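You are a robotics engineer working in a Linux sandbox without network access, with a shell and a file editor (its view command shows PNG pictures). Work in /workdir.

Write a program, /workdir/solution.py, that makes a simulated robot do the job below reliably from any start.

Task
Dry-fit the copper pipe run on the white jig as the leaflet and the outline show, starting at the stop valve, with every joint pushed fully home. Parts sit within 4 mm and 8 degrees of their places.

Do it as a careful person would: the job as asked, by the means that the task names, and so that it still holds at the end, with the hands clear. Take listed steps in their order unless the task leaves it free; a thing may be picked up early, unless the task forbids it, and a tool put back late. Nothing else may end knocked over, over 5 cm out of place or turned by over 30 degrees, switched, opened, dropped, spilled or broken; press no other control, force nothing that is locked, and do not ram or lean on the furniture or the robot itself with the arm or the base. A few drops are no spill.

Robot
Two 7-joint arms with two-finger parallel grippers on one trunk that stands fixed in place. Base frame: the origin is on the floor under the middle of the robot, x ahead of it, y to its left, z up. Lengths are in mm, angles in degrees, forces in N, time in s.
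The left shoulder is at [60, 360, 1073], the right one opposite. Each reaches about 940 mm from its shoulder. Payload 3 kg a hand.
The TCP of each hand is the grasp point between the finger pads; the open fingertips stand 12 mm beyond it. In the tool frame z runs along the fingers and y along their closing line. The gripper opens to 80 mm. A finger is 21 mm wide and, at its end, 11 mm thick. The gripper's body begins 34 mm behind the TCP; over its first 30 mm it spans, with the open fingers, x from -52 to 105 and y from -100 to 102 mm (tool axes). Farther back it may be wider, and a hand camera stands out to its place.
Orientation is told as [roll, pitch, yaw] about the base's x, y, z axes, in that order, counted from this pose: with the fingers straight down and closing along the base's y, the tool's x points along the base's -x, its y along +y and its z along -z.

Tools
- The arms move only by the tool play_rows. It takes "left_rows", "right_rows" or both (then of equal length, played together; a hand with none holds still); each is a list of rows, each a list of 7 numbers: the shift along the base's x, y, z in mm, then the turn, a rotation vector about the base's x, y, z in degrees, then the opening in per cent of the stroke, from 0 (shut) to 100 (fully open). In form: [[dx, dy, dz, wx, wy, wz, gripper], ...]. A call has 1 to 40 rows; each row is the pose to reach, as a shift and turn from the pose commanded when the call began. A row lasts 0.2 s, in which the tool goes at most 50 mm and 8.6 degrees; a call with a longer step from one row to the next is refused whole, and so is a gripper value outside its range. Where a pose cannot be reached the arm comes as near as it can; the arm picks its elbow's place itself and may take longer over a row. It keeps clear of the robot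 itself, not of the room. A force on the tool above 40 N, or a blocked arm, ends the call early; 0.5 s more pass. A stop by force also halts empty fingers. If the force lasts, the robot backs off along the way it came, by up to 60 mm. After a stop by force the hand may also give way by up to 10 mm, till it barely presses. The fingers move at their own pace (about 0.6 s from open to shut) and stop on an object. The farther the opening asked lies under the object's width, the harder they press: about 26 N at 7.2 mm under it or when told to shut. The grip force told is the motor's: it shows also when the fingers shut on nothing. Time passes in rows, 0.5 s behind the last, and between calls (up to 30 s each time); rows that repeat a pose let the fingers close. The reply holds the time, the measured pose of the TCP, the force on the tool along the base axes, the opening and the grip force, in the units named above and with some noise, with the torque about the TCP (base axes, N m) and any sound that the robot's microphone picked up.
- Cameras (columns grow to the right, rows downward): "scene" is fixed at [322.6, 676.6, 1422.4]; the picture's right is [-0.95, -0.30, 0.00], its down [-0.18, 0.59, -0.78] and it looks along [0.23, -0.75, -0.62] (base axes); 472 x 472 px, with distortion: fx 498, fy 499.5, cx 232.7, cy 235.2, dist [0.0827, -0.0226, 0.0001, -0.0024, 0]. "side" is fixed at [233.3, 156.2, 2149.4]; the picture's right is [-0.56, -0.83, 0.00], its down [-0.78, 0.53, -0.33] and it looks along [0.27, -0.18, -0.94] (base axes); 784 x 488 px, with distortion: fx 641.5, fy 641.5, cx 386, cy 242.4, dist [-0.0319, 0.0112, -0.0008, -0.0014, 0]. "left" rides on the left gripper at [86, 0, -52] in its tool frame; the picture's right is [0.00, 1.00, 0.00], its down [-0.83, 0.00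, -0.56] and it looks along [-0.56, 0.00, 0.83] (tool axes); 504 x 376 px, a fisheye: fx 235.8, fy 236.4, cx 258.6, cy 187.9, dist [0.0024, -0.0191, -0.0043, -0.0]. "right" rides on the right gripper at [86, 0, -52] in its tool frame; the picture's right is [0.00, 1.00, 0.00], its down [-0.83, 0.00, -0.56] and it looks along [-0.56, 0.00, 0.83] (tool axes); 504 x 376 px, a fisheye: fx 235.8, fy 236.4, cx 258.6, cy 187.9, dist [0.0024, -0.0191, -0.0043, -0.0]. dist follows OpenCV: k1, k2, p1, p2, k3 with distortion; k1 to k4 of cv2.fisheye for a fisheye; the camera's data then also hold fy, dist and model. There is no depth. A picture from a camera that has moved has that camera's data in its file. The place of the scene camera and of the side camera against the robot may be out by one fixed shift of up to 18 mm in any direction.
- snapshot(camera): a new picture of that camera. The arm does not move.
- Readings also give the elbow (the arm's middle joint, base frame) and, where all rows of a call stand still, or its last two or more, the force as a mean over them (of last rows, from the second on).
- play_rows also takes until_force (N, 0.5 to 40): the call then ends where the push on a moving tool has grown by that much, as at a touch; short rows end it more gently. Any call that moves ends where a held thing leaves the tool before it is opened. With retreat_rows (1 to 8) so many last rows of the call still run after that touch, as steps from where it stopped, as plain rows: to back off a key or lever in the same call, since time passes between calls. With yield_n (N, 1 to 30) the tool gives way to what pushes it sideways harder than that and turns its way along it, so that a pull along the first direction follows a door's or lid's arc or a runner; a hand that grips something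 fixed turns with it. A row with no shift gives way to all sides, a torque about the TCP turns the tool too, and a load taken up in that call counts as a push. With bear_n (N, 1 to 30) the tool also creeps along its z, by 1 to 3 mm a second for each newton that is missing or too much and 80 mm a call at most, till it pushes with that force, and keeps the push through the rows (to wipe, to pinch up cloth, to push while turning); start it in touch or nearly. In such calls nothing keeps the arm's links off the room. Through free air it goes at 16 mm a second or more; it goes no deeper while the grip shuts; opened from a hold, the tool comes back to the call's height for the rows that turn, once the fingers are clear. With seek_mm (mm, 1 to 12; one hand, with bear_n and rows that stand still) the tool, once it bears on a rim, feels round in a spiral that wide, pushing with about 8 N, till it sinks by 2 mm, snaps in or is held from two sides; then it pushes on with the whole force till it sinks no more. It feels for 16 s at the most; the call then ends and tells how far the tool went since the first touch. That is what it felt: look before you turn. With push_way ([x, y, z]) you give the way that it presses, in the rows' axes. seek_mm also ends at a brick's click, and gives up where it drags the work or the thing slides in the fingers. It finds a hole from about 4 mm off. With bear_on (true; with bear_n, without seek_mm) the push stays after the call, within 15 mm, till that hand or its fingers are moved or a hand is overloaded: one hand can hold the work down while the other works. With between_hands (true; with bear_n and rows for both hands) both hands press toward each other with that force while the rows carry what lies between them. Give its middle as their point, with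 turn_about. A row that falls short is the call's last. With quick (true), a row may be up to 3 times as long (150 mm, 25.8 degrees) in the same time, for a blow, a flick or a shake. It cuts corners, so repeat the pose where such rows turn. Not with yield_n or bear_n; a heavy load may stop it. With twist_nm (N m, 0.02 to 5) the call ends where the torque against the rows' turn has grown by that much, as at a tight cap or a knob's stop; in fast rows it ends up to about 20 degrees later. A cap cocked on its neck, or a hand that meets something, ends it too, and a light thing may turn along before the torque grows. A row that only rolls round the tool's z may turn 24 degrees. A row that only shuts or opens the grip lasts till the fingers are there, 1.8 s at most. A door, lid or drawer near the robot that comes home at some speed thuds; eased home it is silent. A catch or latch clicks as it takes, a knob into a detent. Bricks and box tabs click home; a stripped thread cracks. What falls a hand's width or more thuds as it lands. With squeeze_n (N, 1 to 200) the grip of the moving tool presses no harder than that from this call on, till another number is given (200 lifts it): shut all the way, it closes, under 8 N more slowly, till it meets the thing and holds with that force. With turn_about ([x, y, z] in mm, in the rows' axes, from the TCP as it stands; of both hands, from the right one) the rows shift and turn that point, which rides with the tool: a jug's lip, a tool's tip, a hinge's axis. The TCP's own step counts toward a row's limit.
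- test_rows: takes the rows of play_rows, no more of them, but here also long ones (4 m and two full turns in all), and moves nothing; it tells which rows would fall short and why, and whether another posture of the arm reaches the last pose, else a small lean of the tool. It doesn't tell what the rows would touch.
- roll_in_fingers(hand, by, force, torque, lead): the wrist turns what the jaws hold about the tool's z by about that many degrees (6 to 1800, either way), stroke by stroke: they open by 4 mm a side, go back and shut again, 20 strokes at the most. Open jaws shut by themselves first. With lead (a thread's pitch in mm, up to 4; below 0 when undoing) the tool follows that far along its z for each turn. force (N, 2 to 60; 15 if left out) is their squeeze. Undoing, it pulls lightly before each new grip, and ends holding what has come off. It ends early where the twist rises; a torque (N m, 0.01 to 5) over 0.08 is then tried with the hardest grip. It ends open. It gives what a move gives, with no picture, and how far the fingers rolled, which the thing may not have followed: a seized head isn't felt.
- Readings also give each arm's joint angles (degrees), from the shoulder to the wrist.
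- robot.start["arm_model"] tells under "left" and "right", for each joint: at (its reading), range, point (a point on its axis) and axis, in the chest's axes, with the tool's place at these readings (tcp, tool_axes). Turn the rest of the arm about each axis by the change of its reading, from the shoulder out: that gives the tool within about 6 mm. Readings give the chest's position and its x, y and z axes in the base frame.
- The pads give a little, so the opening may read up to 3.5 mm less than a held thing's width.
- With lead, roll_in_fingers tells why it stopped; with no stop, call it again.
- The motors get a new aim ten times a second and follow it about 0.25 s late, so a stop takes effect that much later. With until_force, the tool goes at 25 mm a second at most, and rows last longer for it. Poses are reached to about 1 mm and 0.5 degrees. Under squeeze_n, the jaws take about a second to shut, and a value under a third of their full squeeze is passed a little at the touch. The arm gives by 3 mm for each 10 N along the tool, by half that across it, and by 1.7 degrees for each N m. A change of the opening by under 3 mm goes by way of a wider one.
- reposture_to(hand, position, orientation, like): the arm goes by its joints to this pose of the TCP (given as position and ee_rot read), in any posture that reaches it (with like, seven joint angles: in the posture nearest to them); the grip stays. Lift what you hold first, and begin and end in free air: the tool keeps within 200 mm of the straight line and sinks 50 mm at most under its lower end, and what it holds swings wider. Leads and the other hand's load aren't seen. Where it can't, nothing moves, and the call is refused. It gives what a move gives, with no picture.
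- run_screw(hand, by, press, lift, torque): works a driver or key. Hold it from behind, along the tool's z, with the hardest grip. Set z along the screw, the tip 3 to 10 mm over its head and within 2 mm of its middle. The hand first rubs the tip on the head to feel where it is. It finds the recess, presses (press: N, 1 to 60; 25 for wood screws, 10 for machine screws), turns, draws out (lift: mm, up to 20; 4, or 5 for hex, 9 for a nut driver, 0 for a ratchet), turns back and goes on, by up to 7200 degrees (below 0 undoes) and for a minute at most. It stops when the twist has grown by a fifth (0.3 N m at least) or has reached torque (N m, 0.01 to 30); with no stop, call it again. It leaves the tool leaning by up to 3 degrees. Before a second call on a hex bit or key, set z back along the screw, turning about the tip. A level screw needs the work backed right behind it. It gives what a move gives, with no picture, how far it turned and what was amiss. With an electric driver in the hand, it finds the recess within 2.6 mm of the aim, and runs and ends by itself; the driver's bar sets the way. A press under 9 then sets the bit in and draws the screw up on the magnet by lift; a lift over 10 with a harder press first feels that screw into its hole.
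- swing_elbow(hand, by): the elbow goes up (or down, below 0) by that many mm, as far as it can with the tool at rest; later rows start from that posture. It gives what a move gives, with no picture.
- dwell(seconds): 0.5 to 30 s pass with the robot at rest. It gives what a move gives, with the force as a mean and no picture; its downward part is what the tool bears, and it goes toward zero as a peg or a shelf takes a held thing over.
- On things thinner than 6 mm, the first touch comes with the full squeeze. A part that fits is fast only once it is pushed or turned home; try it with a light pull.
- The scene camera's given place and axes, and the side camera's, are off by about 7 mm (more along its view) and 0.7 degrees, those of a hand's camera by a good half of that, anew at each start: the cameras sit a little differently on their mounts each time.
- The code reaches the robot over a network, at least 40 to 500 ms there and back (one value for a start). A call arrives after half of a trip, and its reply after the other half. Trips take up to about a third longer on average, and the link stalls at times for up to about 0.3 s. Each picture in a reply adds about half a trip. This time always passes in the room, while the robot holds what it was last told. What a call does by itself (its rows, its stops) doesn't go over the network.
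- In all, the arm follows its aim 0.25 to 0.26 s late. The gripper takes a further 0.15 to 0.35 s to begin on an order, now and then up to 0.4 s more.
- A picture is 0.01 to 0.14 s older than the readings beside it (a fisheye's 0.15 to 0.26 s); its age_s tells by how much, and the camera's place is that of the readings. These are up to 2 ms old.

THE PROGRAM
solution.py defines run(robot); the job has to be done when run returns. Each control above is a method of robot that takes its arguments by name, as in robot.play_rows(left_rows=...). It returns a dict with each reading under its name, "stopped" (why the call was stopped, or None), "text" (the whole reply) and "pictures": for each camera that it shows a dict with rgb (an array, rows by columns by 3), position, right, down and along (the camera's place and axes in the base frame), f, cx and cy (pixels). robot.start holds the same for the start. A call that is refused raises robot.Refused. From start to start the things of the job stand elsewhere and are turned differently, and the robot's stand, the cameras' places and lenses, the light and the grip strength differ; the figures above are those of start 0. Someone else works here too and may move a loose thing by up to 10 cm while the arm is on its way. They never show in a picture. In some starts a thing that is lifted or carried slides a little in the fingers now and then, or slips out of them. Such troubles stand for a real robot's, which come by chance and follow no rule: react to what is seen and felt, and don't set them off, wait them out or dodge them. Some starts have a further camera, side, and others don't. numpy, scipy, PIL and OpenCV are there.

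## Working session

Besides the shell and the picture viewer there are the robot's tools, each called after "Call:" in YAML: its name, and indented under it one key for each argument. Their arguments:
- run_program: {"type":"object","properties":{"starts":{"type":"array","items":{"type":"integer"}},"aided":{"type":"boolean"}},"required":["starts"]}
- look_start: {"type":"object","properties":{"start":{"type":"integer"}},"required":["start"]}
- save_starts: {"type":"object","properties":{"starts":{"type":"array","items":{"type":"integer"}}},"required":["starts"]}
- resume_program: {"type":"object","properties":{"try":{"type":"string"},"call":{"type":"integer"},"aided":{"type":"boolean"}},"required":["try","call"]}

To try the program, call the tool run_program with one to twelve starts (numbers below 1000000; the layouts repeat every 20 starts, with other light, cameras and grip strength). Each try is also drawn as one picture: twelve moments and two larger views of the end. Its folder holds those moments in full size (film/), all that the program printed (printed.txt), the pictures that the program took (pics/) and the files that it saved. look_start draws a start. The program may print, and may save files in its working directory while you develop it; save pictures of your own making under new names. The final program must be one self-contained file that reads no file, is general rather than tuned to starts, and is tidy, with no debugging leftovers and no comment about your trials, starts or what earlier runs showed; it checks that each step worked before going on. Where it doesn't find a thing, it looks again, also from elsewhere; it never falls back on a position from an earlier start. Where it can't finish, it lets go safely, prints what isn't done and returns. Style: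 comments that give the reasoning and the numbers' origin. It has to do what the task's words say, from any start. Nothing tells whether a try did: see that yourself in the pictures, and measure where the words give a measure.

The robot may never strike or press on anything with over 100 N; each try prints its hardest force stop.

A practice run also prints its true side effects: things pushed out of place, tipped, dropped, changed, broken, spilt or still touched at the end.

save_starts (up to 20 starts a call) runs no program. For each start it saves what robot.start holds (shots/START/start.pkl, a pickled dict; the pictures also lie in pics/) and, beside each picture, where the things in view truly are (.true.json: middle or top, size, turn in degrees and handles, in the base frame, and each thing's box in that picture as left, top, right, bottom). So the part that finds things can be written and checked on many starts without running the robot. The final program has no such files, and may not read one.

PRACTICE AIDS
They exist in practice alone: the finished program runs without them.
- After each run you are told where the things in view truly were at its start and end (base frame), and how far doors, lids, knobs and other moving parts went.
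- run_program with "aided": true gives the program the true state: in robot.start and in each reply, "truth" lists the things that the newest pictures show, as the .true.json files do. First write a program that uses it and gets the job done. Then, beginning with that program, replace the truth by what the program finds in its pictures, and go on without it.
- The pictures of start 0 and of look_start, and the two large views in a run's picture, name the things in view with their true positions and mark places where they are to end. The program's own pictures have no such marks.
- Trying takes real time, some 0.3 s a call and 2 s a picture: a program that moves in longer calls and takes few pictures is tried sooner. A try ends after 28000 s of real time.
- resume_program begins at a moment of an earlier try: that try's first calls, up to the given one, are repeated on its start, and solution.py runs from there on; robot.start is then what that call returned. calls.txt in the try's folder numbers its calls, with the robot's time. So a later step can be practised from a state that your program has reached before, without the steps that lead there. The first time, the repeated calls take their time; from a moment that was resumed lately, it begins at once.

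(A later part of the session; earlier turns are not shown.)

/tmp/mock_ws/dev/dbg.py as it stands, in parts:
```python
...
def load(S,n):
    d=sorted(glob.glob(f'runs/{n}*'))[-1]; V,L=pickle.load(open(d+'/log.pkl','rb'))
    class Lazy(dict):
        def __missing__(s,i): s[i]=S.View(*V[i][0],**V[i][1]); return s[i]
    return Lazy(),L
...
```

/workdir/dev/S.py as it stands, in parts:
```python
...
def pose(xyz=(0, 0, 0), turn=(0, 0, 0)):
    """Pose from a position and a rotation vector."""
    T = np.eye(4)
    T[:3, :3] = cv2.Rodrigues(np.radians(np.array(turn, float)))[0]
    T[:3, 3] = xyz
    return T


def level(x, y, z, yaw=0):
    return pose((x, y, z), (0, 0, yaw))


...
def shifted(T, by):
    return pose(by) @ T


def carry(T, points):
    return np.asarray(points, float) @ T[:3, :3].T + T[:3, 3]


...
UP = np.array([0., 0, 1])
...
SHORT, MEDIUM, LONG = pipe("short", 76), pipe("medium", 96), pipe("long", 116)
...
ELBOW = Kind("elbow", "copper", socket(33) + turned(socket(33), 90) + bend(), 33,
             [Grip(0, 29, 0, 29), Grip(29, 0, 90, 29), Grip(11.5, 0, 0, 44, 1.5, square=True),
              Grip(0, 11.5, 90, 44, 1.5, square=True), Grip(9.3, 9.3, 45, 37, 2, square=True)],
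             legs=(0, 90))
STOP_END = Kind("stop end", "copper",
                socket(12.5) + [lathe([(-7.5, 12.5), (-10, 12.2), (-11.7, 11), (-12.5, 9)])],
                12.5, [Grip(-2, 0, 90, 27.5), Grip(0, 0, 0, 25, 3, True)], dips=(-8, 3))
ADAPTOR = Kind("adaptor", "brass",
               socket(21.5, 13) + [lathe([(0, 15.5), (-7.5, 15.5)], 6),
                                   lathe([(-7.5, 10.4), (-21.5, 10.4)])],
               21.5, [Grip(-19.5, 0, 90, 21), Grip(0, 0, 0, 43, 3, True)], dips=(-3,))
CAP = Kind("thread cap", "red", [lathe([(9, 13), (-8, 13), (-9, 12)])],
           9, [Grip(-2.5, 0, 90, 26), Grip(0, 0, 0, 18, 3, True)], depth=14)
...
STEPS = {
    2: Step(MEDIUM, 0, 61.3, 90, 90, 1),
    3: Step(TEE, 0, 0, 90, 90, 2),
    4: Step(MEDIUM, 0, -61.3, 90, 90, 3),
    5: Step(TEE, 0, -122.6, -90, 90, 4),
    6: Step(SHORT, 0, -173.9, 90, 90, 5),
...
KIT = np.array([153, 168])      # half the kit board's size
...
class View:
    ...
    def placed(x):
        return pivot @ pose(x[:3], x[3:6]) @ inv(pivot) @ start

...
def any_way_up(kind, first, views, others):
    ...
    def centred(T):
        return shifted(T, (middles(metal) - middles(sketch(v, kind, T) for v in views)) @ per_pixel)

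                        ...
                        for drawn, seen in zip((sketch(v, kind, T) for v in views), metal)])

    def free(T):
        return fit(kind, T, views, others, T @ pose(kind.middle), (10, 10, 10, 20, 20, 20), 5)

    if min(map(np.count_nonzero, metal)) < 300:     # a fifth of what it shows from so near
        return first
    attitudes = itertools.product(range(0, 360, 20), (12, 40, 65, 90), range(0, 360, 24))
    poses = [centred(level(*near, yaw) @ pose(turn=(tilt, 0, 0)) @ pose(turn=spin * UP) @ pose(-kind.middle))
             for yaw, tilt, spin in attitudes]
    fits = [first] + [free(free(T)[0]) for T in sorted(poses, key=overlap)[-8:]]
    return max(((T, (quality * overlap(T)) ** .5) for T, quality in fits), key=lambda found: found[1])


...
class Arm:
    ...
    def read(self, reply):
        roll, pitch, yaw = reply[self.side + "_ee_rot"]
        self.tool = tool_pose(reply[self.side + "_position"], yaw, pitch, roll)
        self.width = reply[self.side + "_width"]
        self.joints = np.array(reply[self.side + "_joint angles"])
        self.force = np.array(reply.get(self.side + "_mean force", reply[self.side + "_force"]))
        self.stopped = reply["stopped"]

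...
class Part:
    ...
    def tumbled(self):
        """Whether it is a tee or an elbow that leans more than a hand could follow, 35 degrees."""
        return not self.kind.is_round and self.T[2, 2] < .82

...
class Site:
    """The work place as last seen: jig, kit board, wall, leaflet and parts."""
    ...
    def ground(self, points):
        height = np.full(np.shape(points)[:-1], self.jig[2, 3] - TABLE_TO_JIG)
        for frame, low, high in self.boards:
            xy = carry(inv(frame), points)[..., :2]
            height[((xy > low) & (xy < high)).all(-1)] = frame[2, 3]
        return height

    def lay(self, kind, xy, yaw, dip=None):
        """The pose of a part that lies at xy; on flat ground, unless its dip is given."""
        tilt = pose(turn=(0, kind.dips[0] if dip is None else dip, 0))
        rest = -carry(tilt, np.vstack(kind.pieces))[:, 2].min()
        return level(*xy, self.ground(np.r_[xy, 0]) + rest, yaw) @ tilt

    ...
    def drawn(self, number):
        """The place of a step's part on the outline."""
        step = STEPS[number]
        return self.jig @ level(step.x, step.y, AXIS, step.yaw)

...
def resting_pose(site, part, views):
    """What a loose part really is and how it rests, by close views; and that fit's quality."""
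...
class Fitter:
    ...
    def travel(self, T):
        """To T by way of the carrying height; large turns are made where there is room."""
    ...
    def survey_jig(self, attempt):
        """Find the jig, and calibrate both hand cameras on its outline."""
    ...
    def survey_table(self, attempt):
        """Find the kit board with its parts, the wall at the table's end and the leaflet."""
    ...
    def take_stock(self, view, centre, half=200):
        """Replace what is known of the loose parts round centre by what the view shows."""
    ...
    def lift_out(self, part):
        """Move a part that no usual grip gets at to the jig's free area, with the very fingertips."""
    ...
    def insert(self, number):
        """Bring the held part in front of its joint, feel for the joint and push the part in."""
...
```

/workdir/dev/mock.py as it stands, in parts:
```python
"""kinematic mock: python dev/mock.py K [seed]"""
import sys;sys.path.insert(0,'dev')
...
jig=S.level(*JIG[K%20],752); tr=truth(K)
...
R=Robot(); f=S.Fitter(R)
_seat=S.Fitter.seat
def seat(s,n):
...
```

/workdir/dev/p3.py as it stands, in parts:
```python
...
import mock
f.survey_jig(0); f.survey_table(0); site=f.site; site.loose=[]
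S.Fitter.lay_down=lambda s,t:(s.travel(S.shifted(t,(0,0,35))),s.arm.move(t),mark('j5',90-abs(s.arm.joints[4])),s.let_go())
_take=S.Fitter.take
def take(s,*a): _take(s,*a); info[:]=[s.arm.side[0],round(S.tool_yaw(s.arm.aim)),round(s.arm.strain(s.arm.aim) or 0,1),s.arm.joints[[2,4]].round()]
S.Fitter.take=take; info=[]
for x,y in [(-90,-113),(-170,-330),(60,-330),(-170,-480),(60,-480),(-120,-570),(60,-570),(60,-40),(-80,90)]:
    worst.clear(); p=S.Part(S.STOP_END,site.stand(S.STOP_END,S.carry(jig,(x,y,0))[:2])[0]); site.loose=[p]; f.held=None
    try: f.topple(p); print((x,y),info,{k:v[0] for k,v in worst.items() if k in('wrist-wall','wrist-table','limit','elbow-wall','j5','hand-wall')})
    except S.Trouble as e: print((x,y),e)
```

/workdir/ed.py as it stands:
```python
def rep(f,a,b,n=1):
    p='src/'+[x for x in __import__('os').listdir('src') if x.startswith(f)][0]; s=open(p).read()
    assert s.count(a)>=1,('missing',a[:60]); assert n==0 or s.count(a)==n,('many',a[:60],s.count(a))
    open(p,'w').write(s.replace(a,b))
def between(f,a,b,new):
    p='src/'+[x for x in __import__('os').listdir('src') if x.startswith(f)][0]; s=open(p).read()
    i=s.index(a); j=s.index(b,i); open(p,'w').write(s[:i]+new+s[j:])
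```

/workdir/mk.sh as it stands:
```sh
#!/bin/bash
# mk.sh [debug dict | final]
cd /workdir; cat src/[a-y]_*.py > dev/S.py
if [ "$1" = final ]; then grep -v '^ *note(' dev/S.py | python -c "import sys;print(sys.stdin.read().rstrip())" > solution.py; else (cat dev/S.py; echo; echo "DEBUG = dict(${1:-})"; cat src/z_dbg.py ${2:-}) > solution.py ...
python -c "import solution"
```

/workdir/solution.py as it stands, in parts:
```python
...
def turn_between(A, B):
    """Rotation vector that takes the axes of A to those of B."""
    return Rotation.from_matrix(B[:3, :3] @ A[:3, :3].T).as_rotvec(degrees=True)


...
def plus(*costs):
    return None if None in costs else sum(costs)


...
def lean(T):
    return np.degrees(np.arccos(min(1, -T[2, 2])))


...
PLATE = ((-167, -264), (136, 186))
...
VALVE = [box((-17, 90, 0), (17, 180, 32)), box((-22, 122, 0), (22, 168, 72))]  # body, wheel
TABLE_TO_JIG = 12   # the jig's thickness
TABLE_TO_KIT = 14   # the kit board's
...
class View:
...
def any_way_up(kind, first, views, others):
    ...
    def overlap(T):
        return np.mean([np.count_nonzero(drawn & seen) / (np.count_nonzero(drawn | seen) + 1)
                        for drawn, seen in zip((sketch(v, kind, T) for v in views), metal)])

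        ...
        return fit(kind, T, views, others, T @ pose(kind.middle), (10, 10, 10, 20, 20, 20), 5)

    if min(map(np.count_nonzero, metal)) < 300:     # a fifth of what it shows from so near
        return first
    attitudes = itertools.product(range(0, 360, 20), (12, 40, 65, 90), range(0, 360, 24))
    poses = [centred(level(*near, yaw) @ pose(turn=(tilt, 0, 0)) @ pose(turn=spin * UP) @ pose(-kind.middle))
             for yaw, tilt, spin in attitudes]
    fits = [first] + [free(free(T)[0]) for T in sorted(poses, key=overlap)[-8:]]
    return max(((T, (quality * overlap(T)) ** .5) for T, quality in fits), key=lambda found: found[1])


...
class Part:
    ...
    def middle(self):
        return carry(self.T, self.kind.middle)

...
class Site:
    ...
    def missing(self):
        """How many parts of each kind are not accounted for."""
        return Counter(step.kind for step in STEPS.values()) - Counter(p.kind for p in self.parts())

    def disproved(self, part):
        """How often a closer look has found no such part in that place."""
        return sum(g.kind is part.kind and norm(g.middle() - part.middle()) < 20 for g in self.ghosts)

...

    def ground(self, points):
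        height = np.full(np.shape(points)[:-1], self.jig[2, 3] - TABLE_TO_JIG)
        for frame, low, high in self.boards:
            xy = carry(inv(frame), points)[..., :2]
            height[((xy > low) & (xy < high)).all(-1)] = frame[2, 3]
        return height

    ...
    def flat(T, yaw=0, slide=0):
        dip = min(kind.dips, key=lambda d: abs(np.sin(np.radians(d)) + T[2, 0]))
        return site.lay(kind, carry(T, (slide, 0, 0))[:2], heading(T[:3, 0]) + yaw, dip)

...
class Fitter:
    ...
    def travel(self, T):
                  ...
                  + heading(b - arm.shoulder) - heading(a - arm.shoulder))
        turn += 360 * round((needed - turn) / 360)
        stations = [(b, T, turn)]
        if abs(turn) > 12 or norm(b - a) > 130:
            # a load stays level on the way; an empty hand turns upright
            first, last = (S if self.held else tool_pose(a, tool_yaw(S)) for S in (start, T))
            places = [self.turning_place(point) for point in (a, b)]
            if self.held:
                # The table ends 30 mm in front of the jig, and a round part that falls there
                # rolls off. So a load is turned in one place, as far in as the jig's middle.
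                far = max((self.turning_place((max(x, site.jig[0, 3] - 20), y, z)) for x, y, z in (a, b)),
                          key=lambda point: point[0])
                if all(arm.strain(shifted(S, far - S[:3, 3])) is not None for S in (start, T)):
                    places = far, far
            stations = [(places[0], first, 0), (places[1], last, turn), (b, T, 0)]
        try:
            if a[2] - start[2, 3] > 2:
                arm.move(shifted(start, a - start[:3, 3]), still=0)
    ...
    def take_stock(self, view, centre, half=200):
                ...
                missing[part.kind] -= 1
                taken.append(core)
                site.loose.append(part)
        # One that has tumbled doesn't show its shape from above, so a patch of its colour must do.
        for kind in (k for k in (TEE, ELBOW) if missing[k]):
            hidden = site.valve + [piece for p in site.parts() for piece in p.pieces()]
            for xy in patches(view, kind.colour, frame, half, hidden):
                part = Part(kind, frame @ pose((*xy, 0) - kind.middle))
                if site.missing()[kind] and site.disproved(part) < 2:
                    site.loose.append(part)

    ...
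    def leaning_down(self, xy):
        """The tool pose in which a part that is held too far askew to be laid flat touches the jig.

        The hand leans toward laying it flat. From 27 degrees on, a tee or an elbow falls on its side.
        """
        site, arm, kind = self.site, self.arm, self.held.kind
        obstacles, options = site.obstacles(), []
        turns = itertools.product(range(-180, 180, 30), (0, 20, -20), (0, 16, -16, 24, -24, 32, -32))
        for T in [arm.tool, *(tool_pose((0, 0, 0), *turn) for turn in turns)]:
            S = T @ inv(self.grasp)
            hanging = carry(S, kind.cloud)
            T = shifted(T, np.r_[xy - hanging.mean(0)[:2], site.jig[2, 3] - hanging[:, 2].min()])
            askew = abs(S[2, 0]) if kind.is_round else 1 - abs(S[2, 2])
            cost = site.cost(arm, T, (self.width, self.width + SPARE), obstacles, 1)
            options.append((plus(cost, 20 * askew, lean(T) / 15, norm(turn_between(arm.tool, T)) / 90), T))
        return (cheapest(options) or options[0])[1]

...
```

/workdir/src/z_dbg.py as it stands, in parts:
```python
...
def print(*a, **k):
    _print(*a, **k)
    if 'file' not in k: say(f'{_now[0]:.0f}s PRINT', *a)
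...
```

```bash
cd /workdir; sed -n '/^R=Robot/,$p' dev/mock.py | head -30; python - <<'E'
s=open('dev/mock.py').read(); s=s[:s.index('_seat=S.Fitter.seat')]
s+='''
f.survey_jig(0); f.survey_table(0); site=f.site
for n in range(2,11):
    k=S.STEPS[n].kind; site.loose.remove(next(p for p in site.loose if p.kind is k)); site.placed[n]=S.Part(k,site.drawn(n))
def sh(T): return np.r_[T[:3,3]-jig[:3,3],S.Rotation.from_matrix((T@S.DOWNWARD)[:3,:3]).as_euler('xyz',degrees=True)].round().tolist()
def E(*a): 
    T=np.eye(4); T[:3,:3]=S.Rotation.from_euler('xyz',a,degrees=True).as_matrix(); return T
cases=[(S.ELBOW,(87.5,-44.7,-23),(-128.6,-289.7)),(S.ELBOW,(90,45,10),(-20,-290)),(S.ELBOW,(90,0,40),(50,-60)),(S.ELBOW,(-90,0,140),(-60,-170)),(S.TEE,(0,90,30),(-50,-60)),(S.TEE,(-90,0,30),(-20,-520)),(S.TEE,(-45,0,30),(-60,-100)),(S.ELBOW,(87.5,-44.7,60),(-180,-210))]
_ld=S.Fitter.lay_down
def ld(s,tool):
    P=tool@inv(s.grasp); print('   down',s.arm.side,sh(tool),'normal',P[2,2].round(2)); s.travel(S.shifted(tool,35*S.UP)); s.held=None; s.travel(S.shifted(tool,80*S.UP))
S.Fitter.lay_down=ld
_tk=S.Fitter.take
def tk(s,p,t,w,sink=0): print('   take',s.arm.side,sh(t),w); return _tk(s,p,t,w,sink)
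S.Fitter.take=tk
for k,e,xy in cases:
    T=E(*e); c=S.carry(T,k.cloud); q=S.carry(jig,(*xy,0)); T[:3,3]=np.r_[q[:2]-c.mean(0)[:2]*(k is not cases[0][0] or e[0]!=87.5),site.ground(q)-c[:,2].min()]
    p=S.Part(k,T); site.loose.append(p); print(k.name,e,xy,p.tumbled()); t=time.process_time()
    try: f.lift_out(p)
    except S.Trouble as x: print('   TROUBLE',x); f.held=None
    if p in site.loose: site.loose.remove(p)
    print('   cpu',round(time.process_time()-t,1))
print(worst)
'''
open('dev/mk3.py','w').write(s)
E
python dev/mk3.py 19 2>&1 | cut -c1-900
```

```text
R=Robot(); f=S.Fitter(R)
_seat=S.Fitter.seat
def seat(s,n):
    _seat(s,n)
    try: s.press(n,S.STEPS[n].push,S.HOME)
    except S.Trouble: pass
S.Fitter.seat=seat
def note(*a):
    if a[0]=='pressed':
        e=S.Rotation.from_matrix(a[6][:3,:3]).as_euler('xyz',degrees=True).round().astype(int); presses.append(f"{a[1]}:{a[2]}{a[5][0]}({e[2]},{e[1]},{e[0]};{a[6][2,3]-764:.0f})")
presses=[]; S.note=note
if __name__=='__main__':
    S.Fitter.look_over=lambda s,*a:sys.exit('FAILED '+' '.join(plans)); print('==',K,JIG[K%20]); t0=time.process_time(); f.run()
    print(' '.join(plans),f'| sim {R.t:.0f}s cpu {time.process_time()-t0:.0f}',dict(count),{k:round(v) for k,v in cpu.items() if k in('plan','viewpoint','press')})
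    print(' '.join(presses))
    lim={'twist':20,'elbow-wall':30,'wrist-wall':10,'wrist-table':10,'limit':2,'hand-wall':6,'hand-leaflet':5,'hands':230,'room':2,'load':5}
    print({k:v[0] for k,v in worst.items()})
    for k,v in worst.items():
        if v[0]<lim[k]: print('  !!',k,v)
elbow (87.5, -44.7, -23) (-128.6, -289.7) True
   take right [-147.0, -281.0, 33.0, 0.0, -0.0, 153.0] 29
Traceback (most recent call last):
  File "/workdir/dev/mk3.py", line 165, in <module>
    try: f.lift_out(p)
         ~~~~~~~~~~^^^
  File "/workdir/dev/S.py", line 2009, in lift_out
    self.take(part, tool, width, sink=10)
    ~~~~~~~~~^^^^^^^^^^^^^^^^^^^^^^^^^^^^
  File "/workdir/dev/mk3.py", line 160, in tk
    def tk(s,p,t,w,sink=0): print('   take',s.arm.side,sh(t),w); return _tk(s,p,t,w,sink)
                                                                        ~~~^^^^^^^^^^^^^^
  File "/workdir/dev/mk3.py", line 122, in h
    if pre: pre(*a)
            ~~~^^^^
TypeError: <lambda>() takes 3 positional arguments but 4 were given
```

```bash
cd /workdir; sed -i 's/return _tk(s,p,t,w,sink)/return _tk(s,p,t,w,sink=sink)/' dev/mk3.py; python dev/mk3.py 19 2>&1 | cut -c1-1100;  python dev/mk3.py 4 2>&1 | cut -c1-1100
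```

```text
elbow (87.5, -44.7, -23) (-128.6, -289.7) True
   take right [-147.0, -281.0, 33.0, 0.0, -0.0, 153.0] 29
   down right [-111.0, -117.0, 32.0, 32.0, 0.0, -150.0] normal 0.56
   cpu 1.9
elbow (90, 45, 10) (-20, -290) True
   take right [-14.0, -289.0, 59.0, 0.0, -0.0, 10.0] 29
   down right [-92.0, -97.0, 54.0, -32.0, -0.0, 30.0] normal 0.53
   cpu 2.2
elbow (90, 0, 40) (50, -60) True
   take left [42.0, -66.0, 61.0, -0.0, 0.0, -34.0] 29
   down left [-98.0, -134.0, 38.0, 32.0, 20.0, -30.0] normal -0.47
   cpu 2.8
elbow (-90, 0, 140) (-60, -170) True
   take right [-74.0, -158.0, 51.0, 0.0, -0.0, 140.0] 29
   down right [-89.0, -92.0, 42.0, -32.0, 0.0, 60.0] normal -0.53
   cpu 2.6
tee (0, 90, 30) (-50, -60) True
   take right [-46.0, -67.0, 80.0, 0.0, -0.0, 22.0] 29
   down right [-85.0, -100.0, 69.0, -16.0, 20.0, 60.0] normal -0.37
   cpu 2.2
tee (-90, 0, 30) (-20, -520) True
   take right [-45.0, -535.0, 53.0, 0.0, -0.0, 30.0] 29
   down right [-119.0, -120.0, 42.0, -32.0, -0.0, 30.0] normal -0.53
   cpu 1.9
tee (-45, 0, 30) (-60, -100) True
   take right [-82.0, -119.0, 50.0, 0.0, -0.0, 30.0] 29
   down right [-110.0, -137.0, 32.0, 24.0, -0.0, 30.0] normal 0.93
   cpu 1.6
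elbow (87.5, -44.7, 60) (-180, -210) True
   take right [-191.0, -227.0, 33.0, 0.0, -0.0, 56.0] 29
   down right [-107.0, -127.0, 32.0, -32.0, 0.0, 60.0] normal 0.56
   cpu 1.7
{'elbow-wall': (45, '', ['lift_out', 'use', 'park', 'sweep']), 'wrist-wall': (41, '', ['survey_jig', 'use', 'sweep']), 'wrist-table': (113, '', ['lift_out', 'take', 'creep']), 'twist': (53, '', ['lift_out', 'put_aside', 'travel', 'sweep']), 'limit': (13, '', ['survey_jig', 'travel', 'sweep']), 'hand-wall': (30, '', ['survey_jig', 'use', 'sweep']), 'hand-leaflet': (88, '', ['lift_out', 'take', 'creep']), 'hands': (426, '', ['lift_out', 'put_aside', 'travel', 'sweep']), 'room': (19, '', ['take', 'settle', 'move', '<genexpr>']), 'load': (14, '', ['lift_out', 'put_aside', 'travel', 'sweep'])}
elbow (87.5, -44.7, -23) (-128.6, -289.7) True
   take left [-147.0, -281.0, 47.0, 0.0, -0.0, -27.0] 29
   down left [-112.0, -110.0, 32.0, 32.0, -0.0, -30.0] normal -0.5
   cpu 2.1
elbow (90, 45, 10) (-20, -290) True
   take right [-14.0, -289.0, 73.0, 0.0, -0.0, 10.0] 29
   down right [-92.0, -97.0, 54.0, -32.0, -0.0, 30.0] normal 0.53
   cpu 2.4
elbow (90, 0, 40) (50, -60) True
   take left [42.0, -66.0, 61.0, -0.0, 0.0, -34.0] 29
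   down left [-98.0, -134.0, 38.0, 32.0, 20.0, -30.0] normal -0.47
   cpu 2.6
elbow (-90, 0, 140) (-60, -170) True
   take left [-74.0, -158.0, 51.0, -0.0, -0.0, -40.0] 29
   down left [-111.0, -112.0, 42.0, 32.0, -0.0, -30.0] normal -0.53
   cpu 1.6
tee (0, 90, 30) (-50, -60) True
   take right [-46.0, -67.0, 80.0, 0.0, -0.0, 22.0] 29
   down right [-79.0, -104.0, 69.0, -16.0, 20.0, 30.0] normal -0.37
   cpu 2.6
tee (-90, 0, 30) (-20, -520) True
   take right [5.0, -506.0, 53.0, 0.0, -0.0, 30.0] 29
   down right [-83.0, -83.0, 42.0, -32.0, 0.0, 60.0] normal -0.53
   cpu 1.8
tee (-45, 0, 30) (-60, -100) True
   take right [-82.0, -119.0, 50.0, 0.0, -0.0, 30.0] 29
   down right [-96.0, -143.0, 35.0, 16.0, -0.0, 60.0] normal 0.87
   cpu 1.9
elbow (87.5, -44.7, 60) (-180, -210) True
   take left [-191.0, -227.0, 33.0, 0.0, -0.0, -124.0] 29
   down left [-86.0, -134.0, 32.0, 32.0, 0.0, -60.0] normal 0.56
   cpu 2.3
{'elbow-wall': (38, '', ['survey_jig', 'use', 'sweep']), 'wrist-wall': (40, '', ['survey_jig', 'use', 'sweep']), 'wrist-table': (113, '', ['lift_out', 'take', 'creep']), 'twist': (43, '', ['put_aside', 'travel', 'move', '<genexpr>']), 'limit': (4, '', ['survey_jig', 'travel', 'sweep']), 'hand-wall': (45, '', ['survey_jig', 'use', 'sweep']), 'hand-leaflet': (65, '', ['survey_jig', 'travel', 'sweep']), 'hands': (360, '', ['park', 'travel', 'sweep', 'right_elbow']), 'room': (19, '', ['take', 'settle', 'move', '<genexpr>']), 'load': (11, '', ['lift_out', 'put_aside', 'travel', 'sweep'])}
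```

```bash
cd /workdir; export PYTHONPATH=$PYTHONPATH:/workdir; python - <<'E'
from ed import *
rep('c_','''    return max(((T, (quality * overlap(T)) ** .5) for T, quality in fits), key=lambda found: found[1])
''','''    T, quality = max(fits, key=lambda found: found[1] * overlap(found[0]))
    return T, max(quality, (quality * overlap(T)) ** .5)    # rims against the dark felt are faint
''')
rep('h_','''                if site.missing()[kind] and site.disproved(part) < 2:''','''                if site.missing()[kind] and site.on_table(part.middle()) and site.disproved(part) < 2:''')
rep('f_','''    def ground(self, points):''','''    def on_table(self, point):
        return (carry(inv(self.jig), point)[0] > PLATE[0][0] - FRONT_STRIP
                and all((point - wall.point) @ wall.normal > 0 for wall in self.walls))

    def ground(self, points):''')
rep('b_','''TABLE_TO_JIG = 12 ''','''FRONT_STRIP = 35    # how much of the table there is in front of the jig
TABLE_TO_JIG = 12 ''')
rep('h_','''                # The table ends 30 mm in front of the jig, and a round part that falls there
''','''                # The table ends just in front of the jig, and a round part that falls there
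''')
rep('h_','''        The hand leans toward laying it flat. From 27 degrees on, a tee or an elbow falls on its side.
''','''        The hand leans toward laying it flat. From 27 degrees on, a tee or an elbow falls on its
        side, the way that the hand leans: better not toward the table's edge.
''')
rep('h_','''            options.append((plus(cost, 20 * askew, lean(T) / 15, norm(turn_between(arm.tool, T)) / 90), T))
''','''            effort = lean(T) / 15 + norm(turn_between(arm.tool, T)) / 90
            options.append((plus(cost, 20 * askew, effort, 4 * max(0, T[0, 2])), T))
''')
E
./mk.sh; python dev/mk3.py 19 2>&1 | grep "down\|TROUB\|Error"; ./mk.sh final; awk 'length>108{print FILENAME":"FNR": "length}' solution.py; python -m pyflakes solution.py 2>&1 | head; grep -n "note\b\|print(\|open(\|pickle\|truth" solution.py; wc solution.py; cat src/d_jig.py
```

```text
   down right [-111.0, -117.0, 32.0, 32.0, 0.0, -150.0] normal 0.56
   down right [-77.0, -123.0, 54.0, 32.0, 0.0, 30.0] normal -0.53
   down left [-98.0, -134.0, 38.0, 32.0, 20.0, -30.0] normal -0.47
   down right [-71.0, -123.0, 42.0, 32.0, -0.0, -0.0] normal 0.53
   down right [-80.0, -131.0, 69.0, 16.0, -20.0, 60.0] normal 0.37
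   down right [-111.0, -135.0, 42.0, 32.0, 0.0, 30.0] normal 0.53
   down right [-110.0, -137.0, 32.0, 24.0, -0.0, 30.0] normal 0.93
   down right [-111.0, -117.0, 32.0, -32.0, -0.0, 30.0] normal 0.56
solution.py:586: 109
python3.13: No module named pyflakes
1893:            print(f"The {kind.name} has slid by {moved:.0f} mm in the fingers.")
2272:                print(f"Step {number}: {trouble}.")
2310:            print(f"Stopped: {trouble}.")
2316:        print("Not done: step " + ", ".join(missing) if missing else "The run is fitted and checked.")
  2320  15864 117872 solution.py
# ------------------------------------------------------------------ the jig and the cameras

# Corners of the printed outline, in the jig frame.
OUTLINE = np.array([
    (11.8, 85), (11.8, 34), (15.8, 34), (15.8, -34), (11.8, -34), (11.8, -89), (15.8, -89),
    (15.8, -106.8), (34, -106.8), (34, -110.8), (69, -110.8), (69, -106.8), (86.8, -106.8),
    (86.8, -89), (90.8, -89), (90.8, -14), (86.8, -14), (86.8, 12.7), (118.4, 12.7), (118.4, -14),
    (114.4, -14), (114.4, -89), (118.4, -89), (118.4, -138.4), (69, -138.4), (69, -134.4),
    (34, -134.4), (34, -138.4), (15.8, -138.4), (15.8, -157), (11.8, -157), (11.8, -192),
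    (15.8, -192), (15.8, -241), (-34, -241), (-34, -237), (-69, -237), (-69, -241), (-116.3, -241),
    (-116.3, -209.4), (-69, -209.4), (-69, -213.4), (-34, -213.4), (-34, -209.4), (-15.8, -209.4),
    (-15.8, -192), (-11.8, -192), (-11.8, -157), (-15.8, -157), (-15.8, -89), (-11.8, -89),
    (-11.8, -34), (-15.8, -34), (-15.8, -15.8), (-34, -15.8), (-34, -11.8), (-109, -11.8),
    (-109, -15.8), (-135.3, -15.8), (-135.3, 15.8), (-109, 15.8), (-109, 11.8), (-34, 11.8),
    (-34, 15.8), (-15.8, 15.8), (-15.8, 34), (-11.8, 34), (-11.8, 85)])


def outline_marks():
    """Points on the outline's straight stretches, clear of the saddles, and its direction there."""
    marks = [(*(a + unit(b - a) * s), 0, *unit(b - a), 0) for a, b in zip(OUTLINE, OUTLINE[1:])
             for s in np.arange(3, norm(b - a) - 2.9, 2.5)]
    marks = np.array([m for m in marks if min(np.hypot(m[0] - x, m[1] - y) for x, y, _ in SADDLES) > 22])
    return marks[:, :3], marks[:, 3:]


def find_jig(view, height):
    """The jig's rough pose from the pattern of its seven black saddles, and the match's score."""
    step, half, middle = 2, 520, (620, 0, height + 4)   # all of the table that the arms reach
    grey, seen = view.plan(view.rgb.min(2), pose(middle), half, step)
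    closed = cv2.morphologyEx(grey, cv2.MORPH_CLOSE, np.ones((13, 13)))
    dark = (closed - grey) / (closed + 20) * (seen & (closed > .6 * np.percentile(closed[seen], 90)))
    best, size = (0, None), 130
    for yaw in range(-20, 21, 2):
        pattern = np.zeros((2 * size + 1,) * 2, np.float32)
        for x, y, along in SADDLES:
            corners = carry(level(0, 0, 0, yaw) @ level(x, y, 0, along), box((-3, -15, 0), (3, 15, 0)))
            cv2.fillConvexPoly(pattern, cv2.convexHull(np.int32(corners[:, 1::-1] / step + size + .5)), 1)
        match = cv2.matchTemplate(np.float32(dark), cv2.GaussianBlur(pattern, (0, 0), 1),
                                  cv2.TM_CCOEFF_NORMED)
        _, score, _, (col, row) = cv2.minMaxLoc(match)
        if score > best[0]:
            x, y = (np.array([row, col]) + size) * step - half + middle[:2]
            best = score, level(x, y, height, yaw)
    return best


def find_lines(view, place, marks, ways, reach):
    """Where a thin dark line on white crosses the normal at each mark, within reach px."""
    uv = view.project(marks, place)
    along = unit(view.project(marks + .5 * ways, place) - uv)
    normals = along[:, ::-1] * (1, -1)
    s = np.arange(-reach - 3, reach + 3.1, .25)
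    line = uv[:, None] + normals[:, None] * s[:, None]
    grey = sum(sample(view.rgb.mean(2), line + k * along[:, None]) for k in (-1, 0, 1)) / 3
    left, middle, right = grey[:, :-24], grey[:, 12:-12], grey[:, 24:]
    low, high = np.minimum(left, right), np.maximum(left, right) + 1
    depth = (low - middle) / high
    best, rows = depth.argmax(1), np.arange(len(uv))
    ok = view.within(uv, 8) & ((depth > .08) & (low > .8 * high) & (low > 60))[rows, best]
    # the dip against the mean of both sides isn't pulled by a slope in the light
    dip = ((grey[:, 4:-20] + grey[:, 20:-4]) / 2 - middle) / high
    best = np.where(abs(np.arange(dip.shape[1]) - best[:, None]) <= 3, dip, -1).argmax(1)
    found = uv + normals * (s[12] + .25 * peak(dip, best))[:, None]
    return ok, found[ok], normals[ok]


def locate(view, jig):
    """The camera's pose in the jig frame by the outline alone, with its covariance.

    None if the outline isn't seen well.
    """
    marks, ways = outline_marks()
    guess, x = inv(jig) @ view.place, np.zeros(6)
    spread = np.array([6, 6, 6, 1, 1, 1])
    for reach in (14, 10, 6, 4, 2, 1.5):
        ok, uv, normals = find_lines(view, guess @ pose(x[:3], x[3:]), marks, ways, reach)

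        def misfit(x):
            return ((view.project(marks[ok], guess @ pose(x[:3], x[3:])) - uv) * normals).sum(1)

        solved = least_squares(lambda x: np.r_[misfit(x), .5 * x / spread], x, loss="cauchy",
                               f_scale=max(.3, reach / 5), max_nfev=10)
        x = solved.x
    # Lines of both directions must agree, or the fit has only slid along one of them.
    if min(abs(ways[ok][abs(misfit(x)) < .6]).sum(0)[:2]) > 40:
        return guess @ pose(x[:3], x[3:]), .5 ** 2 * inv(solved.jac.T @ solved.jac)


def calibrate(jig, shots):
    """The jig's pose and both cameras' mounts that best explain all the shots.

    A shot is the camera's number, its reported pose and what locate found. Reported poses
    scatter by about 0.15 mm and 0.05 degrees, the mounts by 4 mm and 0.5 degrees.
    """
    spread = np.r_[30, 30, 30, 5, np.tile([4, 4, 4, .5, .5, .5], 2)]
    scatter = np.diag(np.repeat([.15, .05], 3) ** 2)
    weights = [inv(np.linalg.cholesky(doubt + scatter)) for *_, doubt in shots]

    def unpack(x):
        return jig @ level(*x[:4]), [pose(m[:3], m[3:]) for m in x[4:].reshape(2, 6)]

    def misfit(x):
        frame, mounts = unpack(x)
        errors = [inv(frame @ seen) @ reported @ mounts[k] for k, reported, seen, _ in shots]
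        return np.concatenate([W @ np.r_[E[:3, 3], turn_between(np.eye(4), E)]
                               for W, E in zip(weights, errors)] + [x / spread])

    x = least_squares(misfit, np.zeros(16)).x
    return unpack(least_squares(misfit, x, loss="soft_l1", f_scale=2).x)


# ------------------------------------------------------------------ the table

# An upright or leaning face: a point on it, the normal toward the free side, and the least y it has.
Wall = namedtuple("Wall", "point normal end", defaults=(-np.inf,))
TABLE_TO_WALL = 10  # the gap at the table's end, found by touch
# Till the wall on the robot's right is seen, it is taken to stand as near as the arm allows.
NEAREST_WALL = Wall(np.array([0, -535, 0]), np.array([0, 1, 0]))


def straight_edge(where, position):
    """Offset and slope of the line through most of the points (where, position)."""
    slopes = np.arange(-.15, .151, .005)
    rest = position - slopes[:, None] * where
    middles = np.median(rest, 1)
    best = np.minimum(abs(rest - middles[:, None]), 6).sum(1).argmin()
    return middles[best], slopes[best]


def table_map(view, table, materials, height=0):
    """Where the view shows those materials, at that height over the table's frame.

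    Returns the mask, and the x of its rows and the y of its columns in that frame.
    """
    x, y = np.arange(-300, 401, 2), np.arange(-850, 151, 2)
    share, seen = view.plan(np.max([view.share(m) for m in materials], 0),
                            table @ pose((50, -350, height)), (350, 500), 2)
    return cv2.morphologyEx(np.uint8(seen & (share > .5)), cv2.MORPH_OPEN, np.ones((3, 3))), x, y


def find_board(view, table):
    """The kit board's pose, and the wall behind it."""
    felt, x, y = table_map(view, table, ["felt"])
    # Gleams hide some of the wood and shadows some of the felt, so the whole rim is matched at once.
    green, wood = (np.float32(table_map(view, table, materials, TABLE_TO_KIT)[0])
                   for materials in (["felt"], ["wood", "copper"]))
    cells, options = np.moveaxis(np.mgrid[-240:241:2, -240:241:2], 0, -1), []
    for yaw in range(-90, 90):
        inside = (KIT - abs(cells @ level(0, 0, 0, yaw)[:2, :2])).min(-1)
        rim = np.clip(inside, -1, 1) * (abs(inside) < 14)
        score = cv2.filter2D(wood - green, -1, rim / abs(rim).sum(), borderType=cv2.BORDER_CONSTANT)
        row, col = np.unravel_index(score.argmax(), score.shape)
        options.append((-score.max(), level(x[row], y[col], TABLE_TO_KIT, yaw)))
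    score, board = cheapest(options)
    if -score < .35 or felt.sum() < 1000:
        raise Trouble("the kit board isn't in sight")
    # The felt ends at the wall, but the board may hide that end: only rows that get as far count.
    least = carry(board, box((*-KIT, 0), (*KIT, 0)))[:, 1].min()
    rows = np.flatnonzero(felt.any(1))
    ends = y[felt[rows].argmax(1)]
    far = ends < least + 12
    offset, slope = straight_edge(x[rows[far]], ends[far]) if far.sum() > 15 else (least, 0)
    normal = table[:3, :3] @ unit(np.array([-slope, 1, 0]))
    return table @ board, Wall(carry(table, (0, offset - TABLE_TO_WALL, 0)), normal)


def find_leaflet(view, table):
    """The face of the leaflet beyond the jig, as a list of one wall, or of none."""
    paper, x, y = table_map(view, table, ["paper"])
    felt = table_map(view, table, ["felt"])[0]
    paper[x < PLATE[1][0] + 20] = 0
    foot = paper.argmax(0)
    # its foot stands on the felt, which a pale wall or a finger in the picture doesn't
    cols = np.flatnonzero((foot > 0) & (felt[foot - 5, np.arange(len(y))] > 0))
    if len(cols) < 40:
        return []
    offset, slope = straight_edge(y[cols], x[foot[cols]])
    # It has ended where felt is seen behind the line of its foot.
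    bare = y[(felt * (x[:, None] > offset + slope * y + 8)).sum(0) > 5]
    end = bare[bare < np.median(y[cols])].max(initial=y[0])
    # it stands as a tent 193 mm deep and 265 mm high, so it leans back by 20 degrees
    return [Wall(carry(table, (offset, 0, 0)), table[:3, :3] @ unit(np.array([-1, slope, .36])),
                 carry(table, (offset, end, 0))[1])]
```

```bash
cd /workdir; export PYTHONPATH=$PYTHONPATH:/workdir; sed -n 586p solution.py; python - <<'E'
from ed import *
rep('c_','''    poses = [centred(level(*near, yaw) @ pose(turn=(tilt, 0, 0)) @ pose(turn=spin * UP) @ pose(-kind.middle))
             for yaw, tilt, spin in attitudes]
''','''    poses = [centred(level(*near, yaw) @ pose(turn=(tilt, 0, 0)) @ pose(turn=spin * UP)
                     @ pose(-kind.middle)) for yaw, tilt, spin in attitudes]
''')
E
./mk.sh final; awk 'length>108{print FILENAME":"FNR": "length}' solution.py; grep -n -i "trial\|earlier run\|debug\|layout\|start [0-9]\|practice" solution.py; cp -r src src_bak9; cp solution.py /workdir/dev/final1.py
python - <<'E'
import ast,builtins,sys
src=open('/workdir/solution.py').read(); t=ast.parse(src)
names={n.id for n in ast.walk(t) if isinstance(n,ast.Name) and isinstance(n.ctx,ast.Load)}|{n.attr for n in ast.walk(t) if isinstance(n,ast.Attribute)}
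defs=[n.name for n in ast.walk(t) if isinstance(n,(ast.FunctionDef,ast.ClassDef))]+[x.id for n in t.body if isinstance(n,ast.Assign) for y in n.targets for x in ast.walk(y) if isinstance(x,ast.Name)]
print('unused',[d for d in defs if d not in names and not d.startswith('__')])
bound={n.id for n in ast.walk(t) if isinstance(n,ast.Name) and not isinstance(n.ctx,ast.Load)}|set(defs)|{a.arg for n in ast.walk(t) if isinstance(n,ast.arguments) for a in n.args+n.kwonlyargs+[x for x in (n.vararg,n.kwarg) if x]}|{(a.asname or a.name) for n in ast.walk(t) if isinstance(n,(ast.Import,ast.ImportFrom)) for a in n.names}|{n.name for n in ast.walk(t) if isinstance(n,ast.ExceptHandler)}
print('undefined',{n.id for n in ast.walk(t) if isinstance(n,ast.Name) and isinstance(n.ctx,ast.Load)}-bound-set(dir(builtins)))
E
cat > /tmp/a.py <<'E'
import sys,time; sys.path.insert(0,'dev')
import S; from S import *; from dbg import *
S.note=lambda *a:None
V,L=load(S,'046_start179')
jig=[e for e in L if e['who']=='cal'][-1]['r'][0]
site=Site(jig); site.boards.append((jig@level(-8,-488,2,-3),-KIT,KIT))
for n in range(2,11): site.placed[n]=Part(STEPS[n].kind,site.drawn(n))
for k, x, y, a in ((CAP, 591, -449, -5), (ADAPTOR, 602, -384, 176), (LONG, 786, -430, 176), (SHORT, 782, -480, 176), (STOP_END, 670, -454, -7)): site.loose.append(Part(k, site.lay(k, (x, y), a)))
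f=Fitter.__new__(Fitter); f.site=site
for v in (95,97,103,106,107,108,109,110,111):
    site.loose=[p for p in site.loose if p.kind is not ELBOW]; c=V[v].place[:3,3]
    f.take_stock(V[v],np.r_[c[:2],752]); print(v,[(p.kind.name,p.middle().round().tolist()) for p in site.loose if p.kind is ELBOW],len(site.loose))
e=L[280]; p,q=resting_pose(site,Part(ELBOW,e['start']),[V[v] for v in e['views']]); print(p.kind.name,q,p.tumbled())
E
python /tmp/a.py
```

```text
    poses = [centred(level(*near, yaw) @ pose(turn=(tilt, 0, 0)) @ pose(turn=spin * UP) @ pose(-kind.middle))
unused []
undefined set()
95 [('elbow', [583.0, -129.0, 767.0])] 6
97 [('elbow', [584.0, -136.0, 767.0])] 6
103 [('elbow', [584.0, -119.0, 750.0])] 6
106 [('elbow', [588.0, -128.0, 767.0])] 6
107 [] 5
108 [] 5
109 [('elbow', [584.0, -128.0, 767.0])] 6
110 [] 5
111 [('elbow', [588.0, -131.0, 768.0])] 6
elbow 0.052973695 False
```

```bash
cd /workdir; sed -i 's/^e=L\[280\];/site.loose=[p for p in site.loose if p.kind is not ELBOW]; e=L[280];/' /tmp/a.py; python /tmp/a.py | tail -1; cmp solution.py dev/final1.py && echo final
```

```text
elbow 0.6622640925812066 True
final
```

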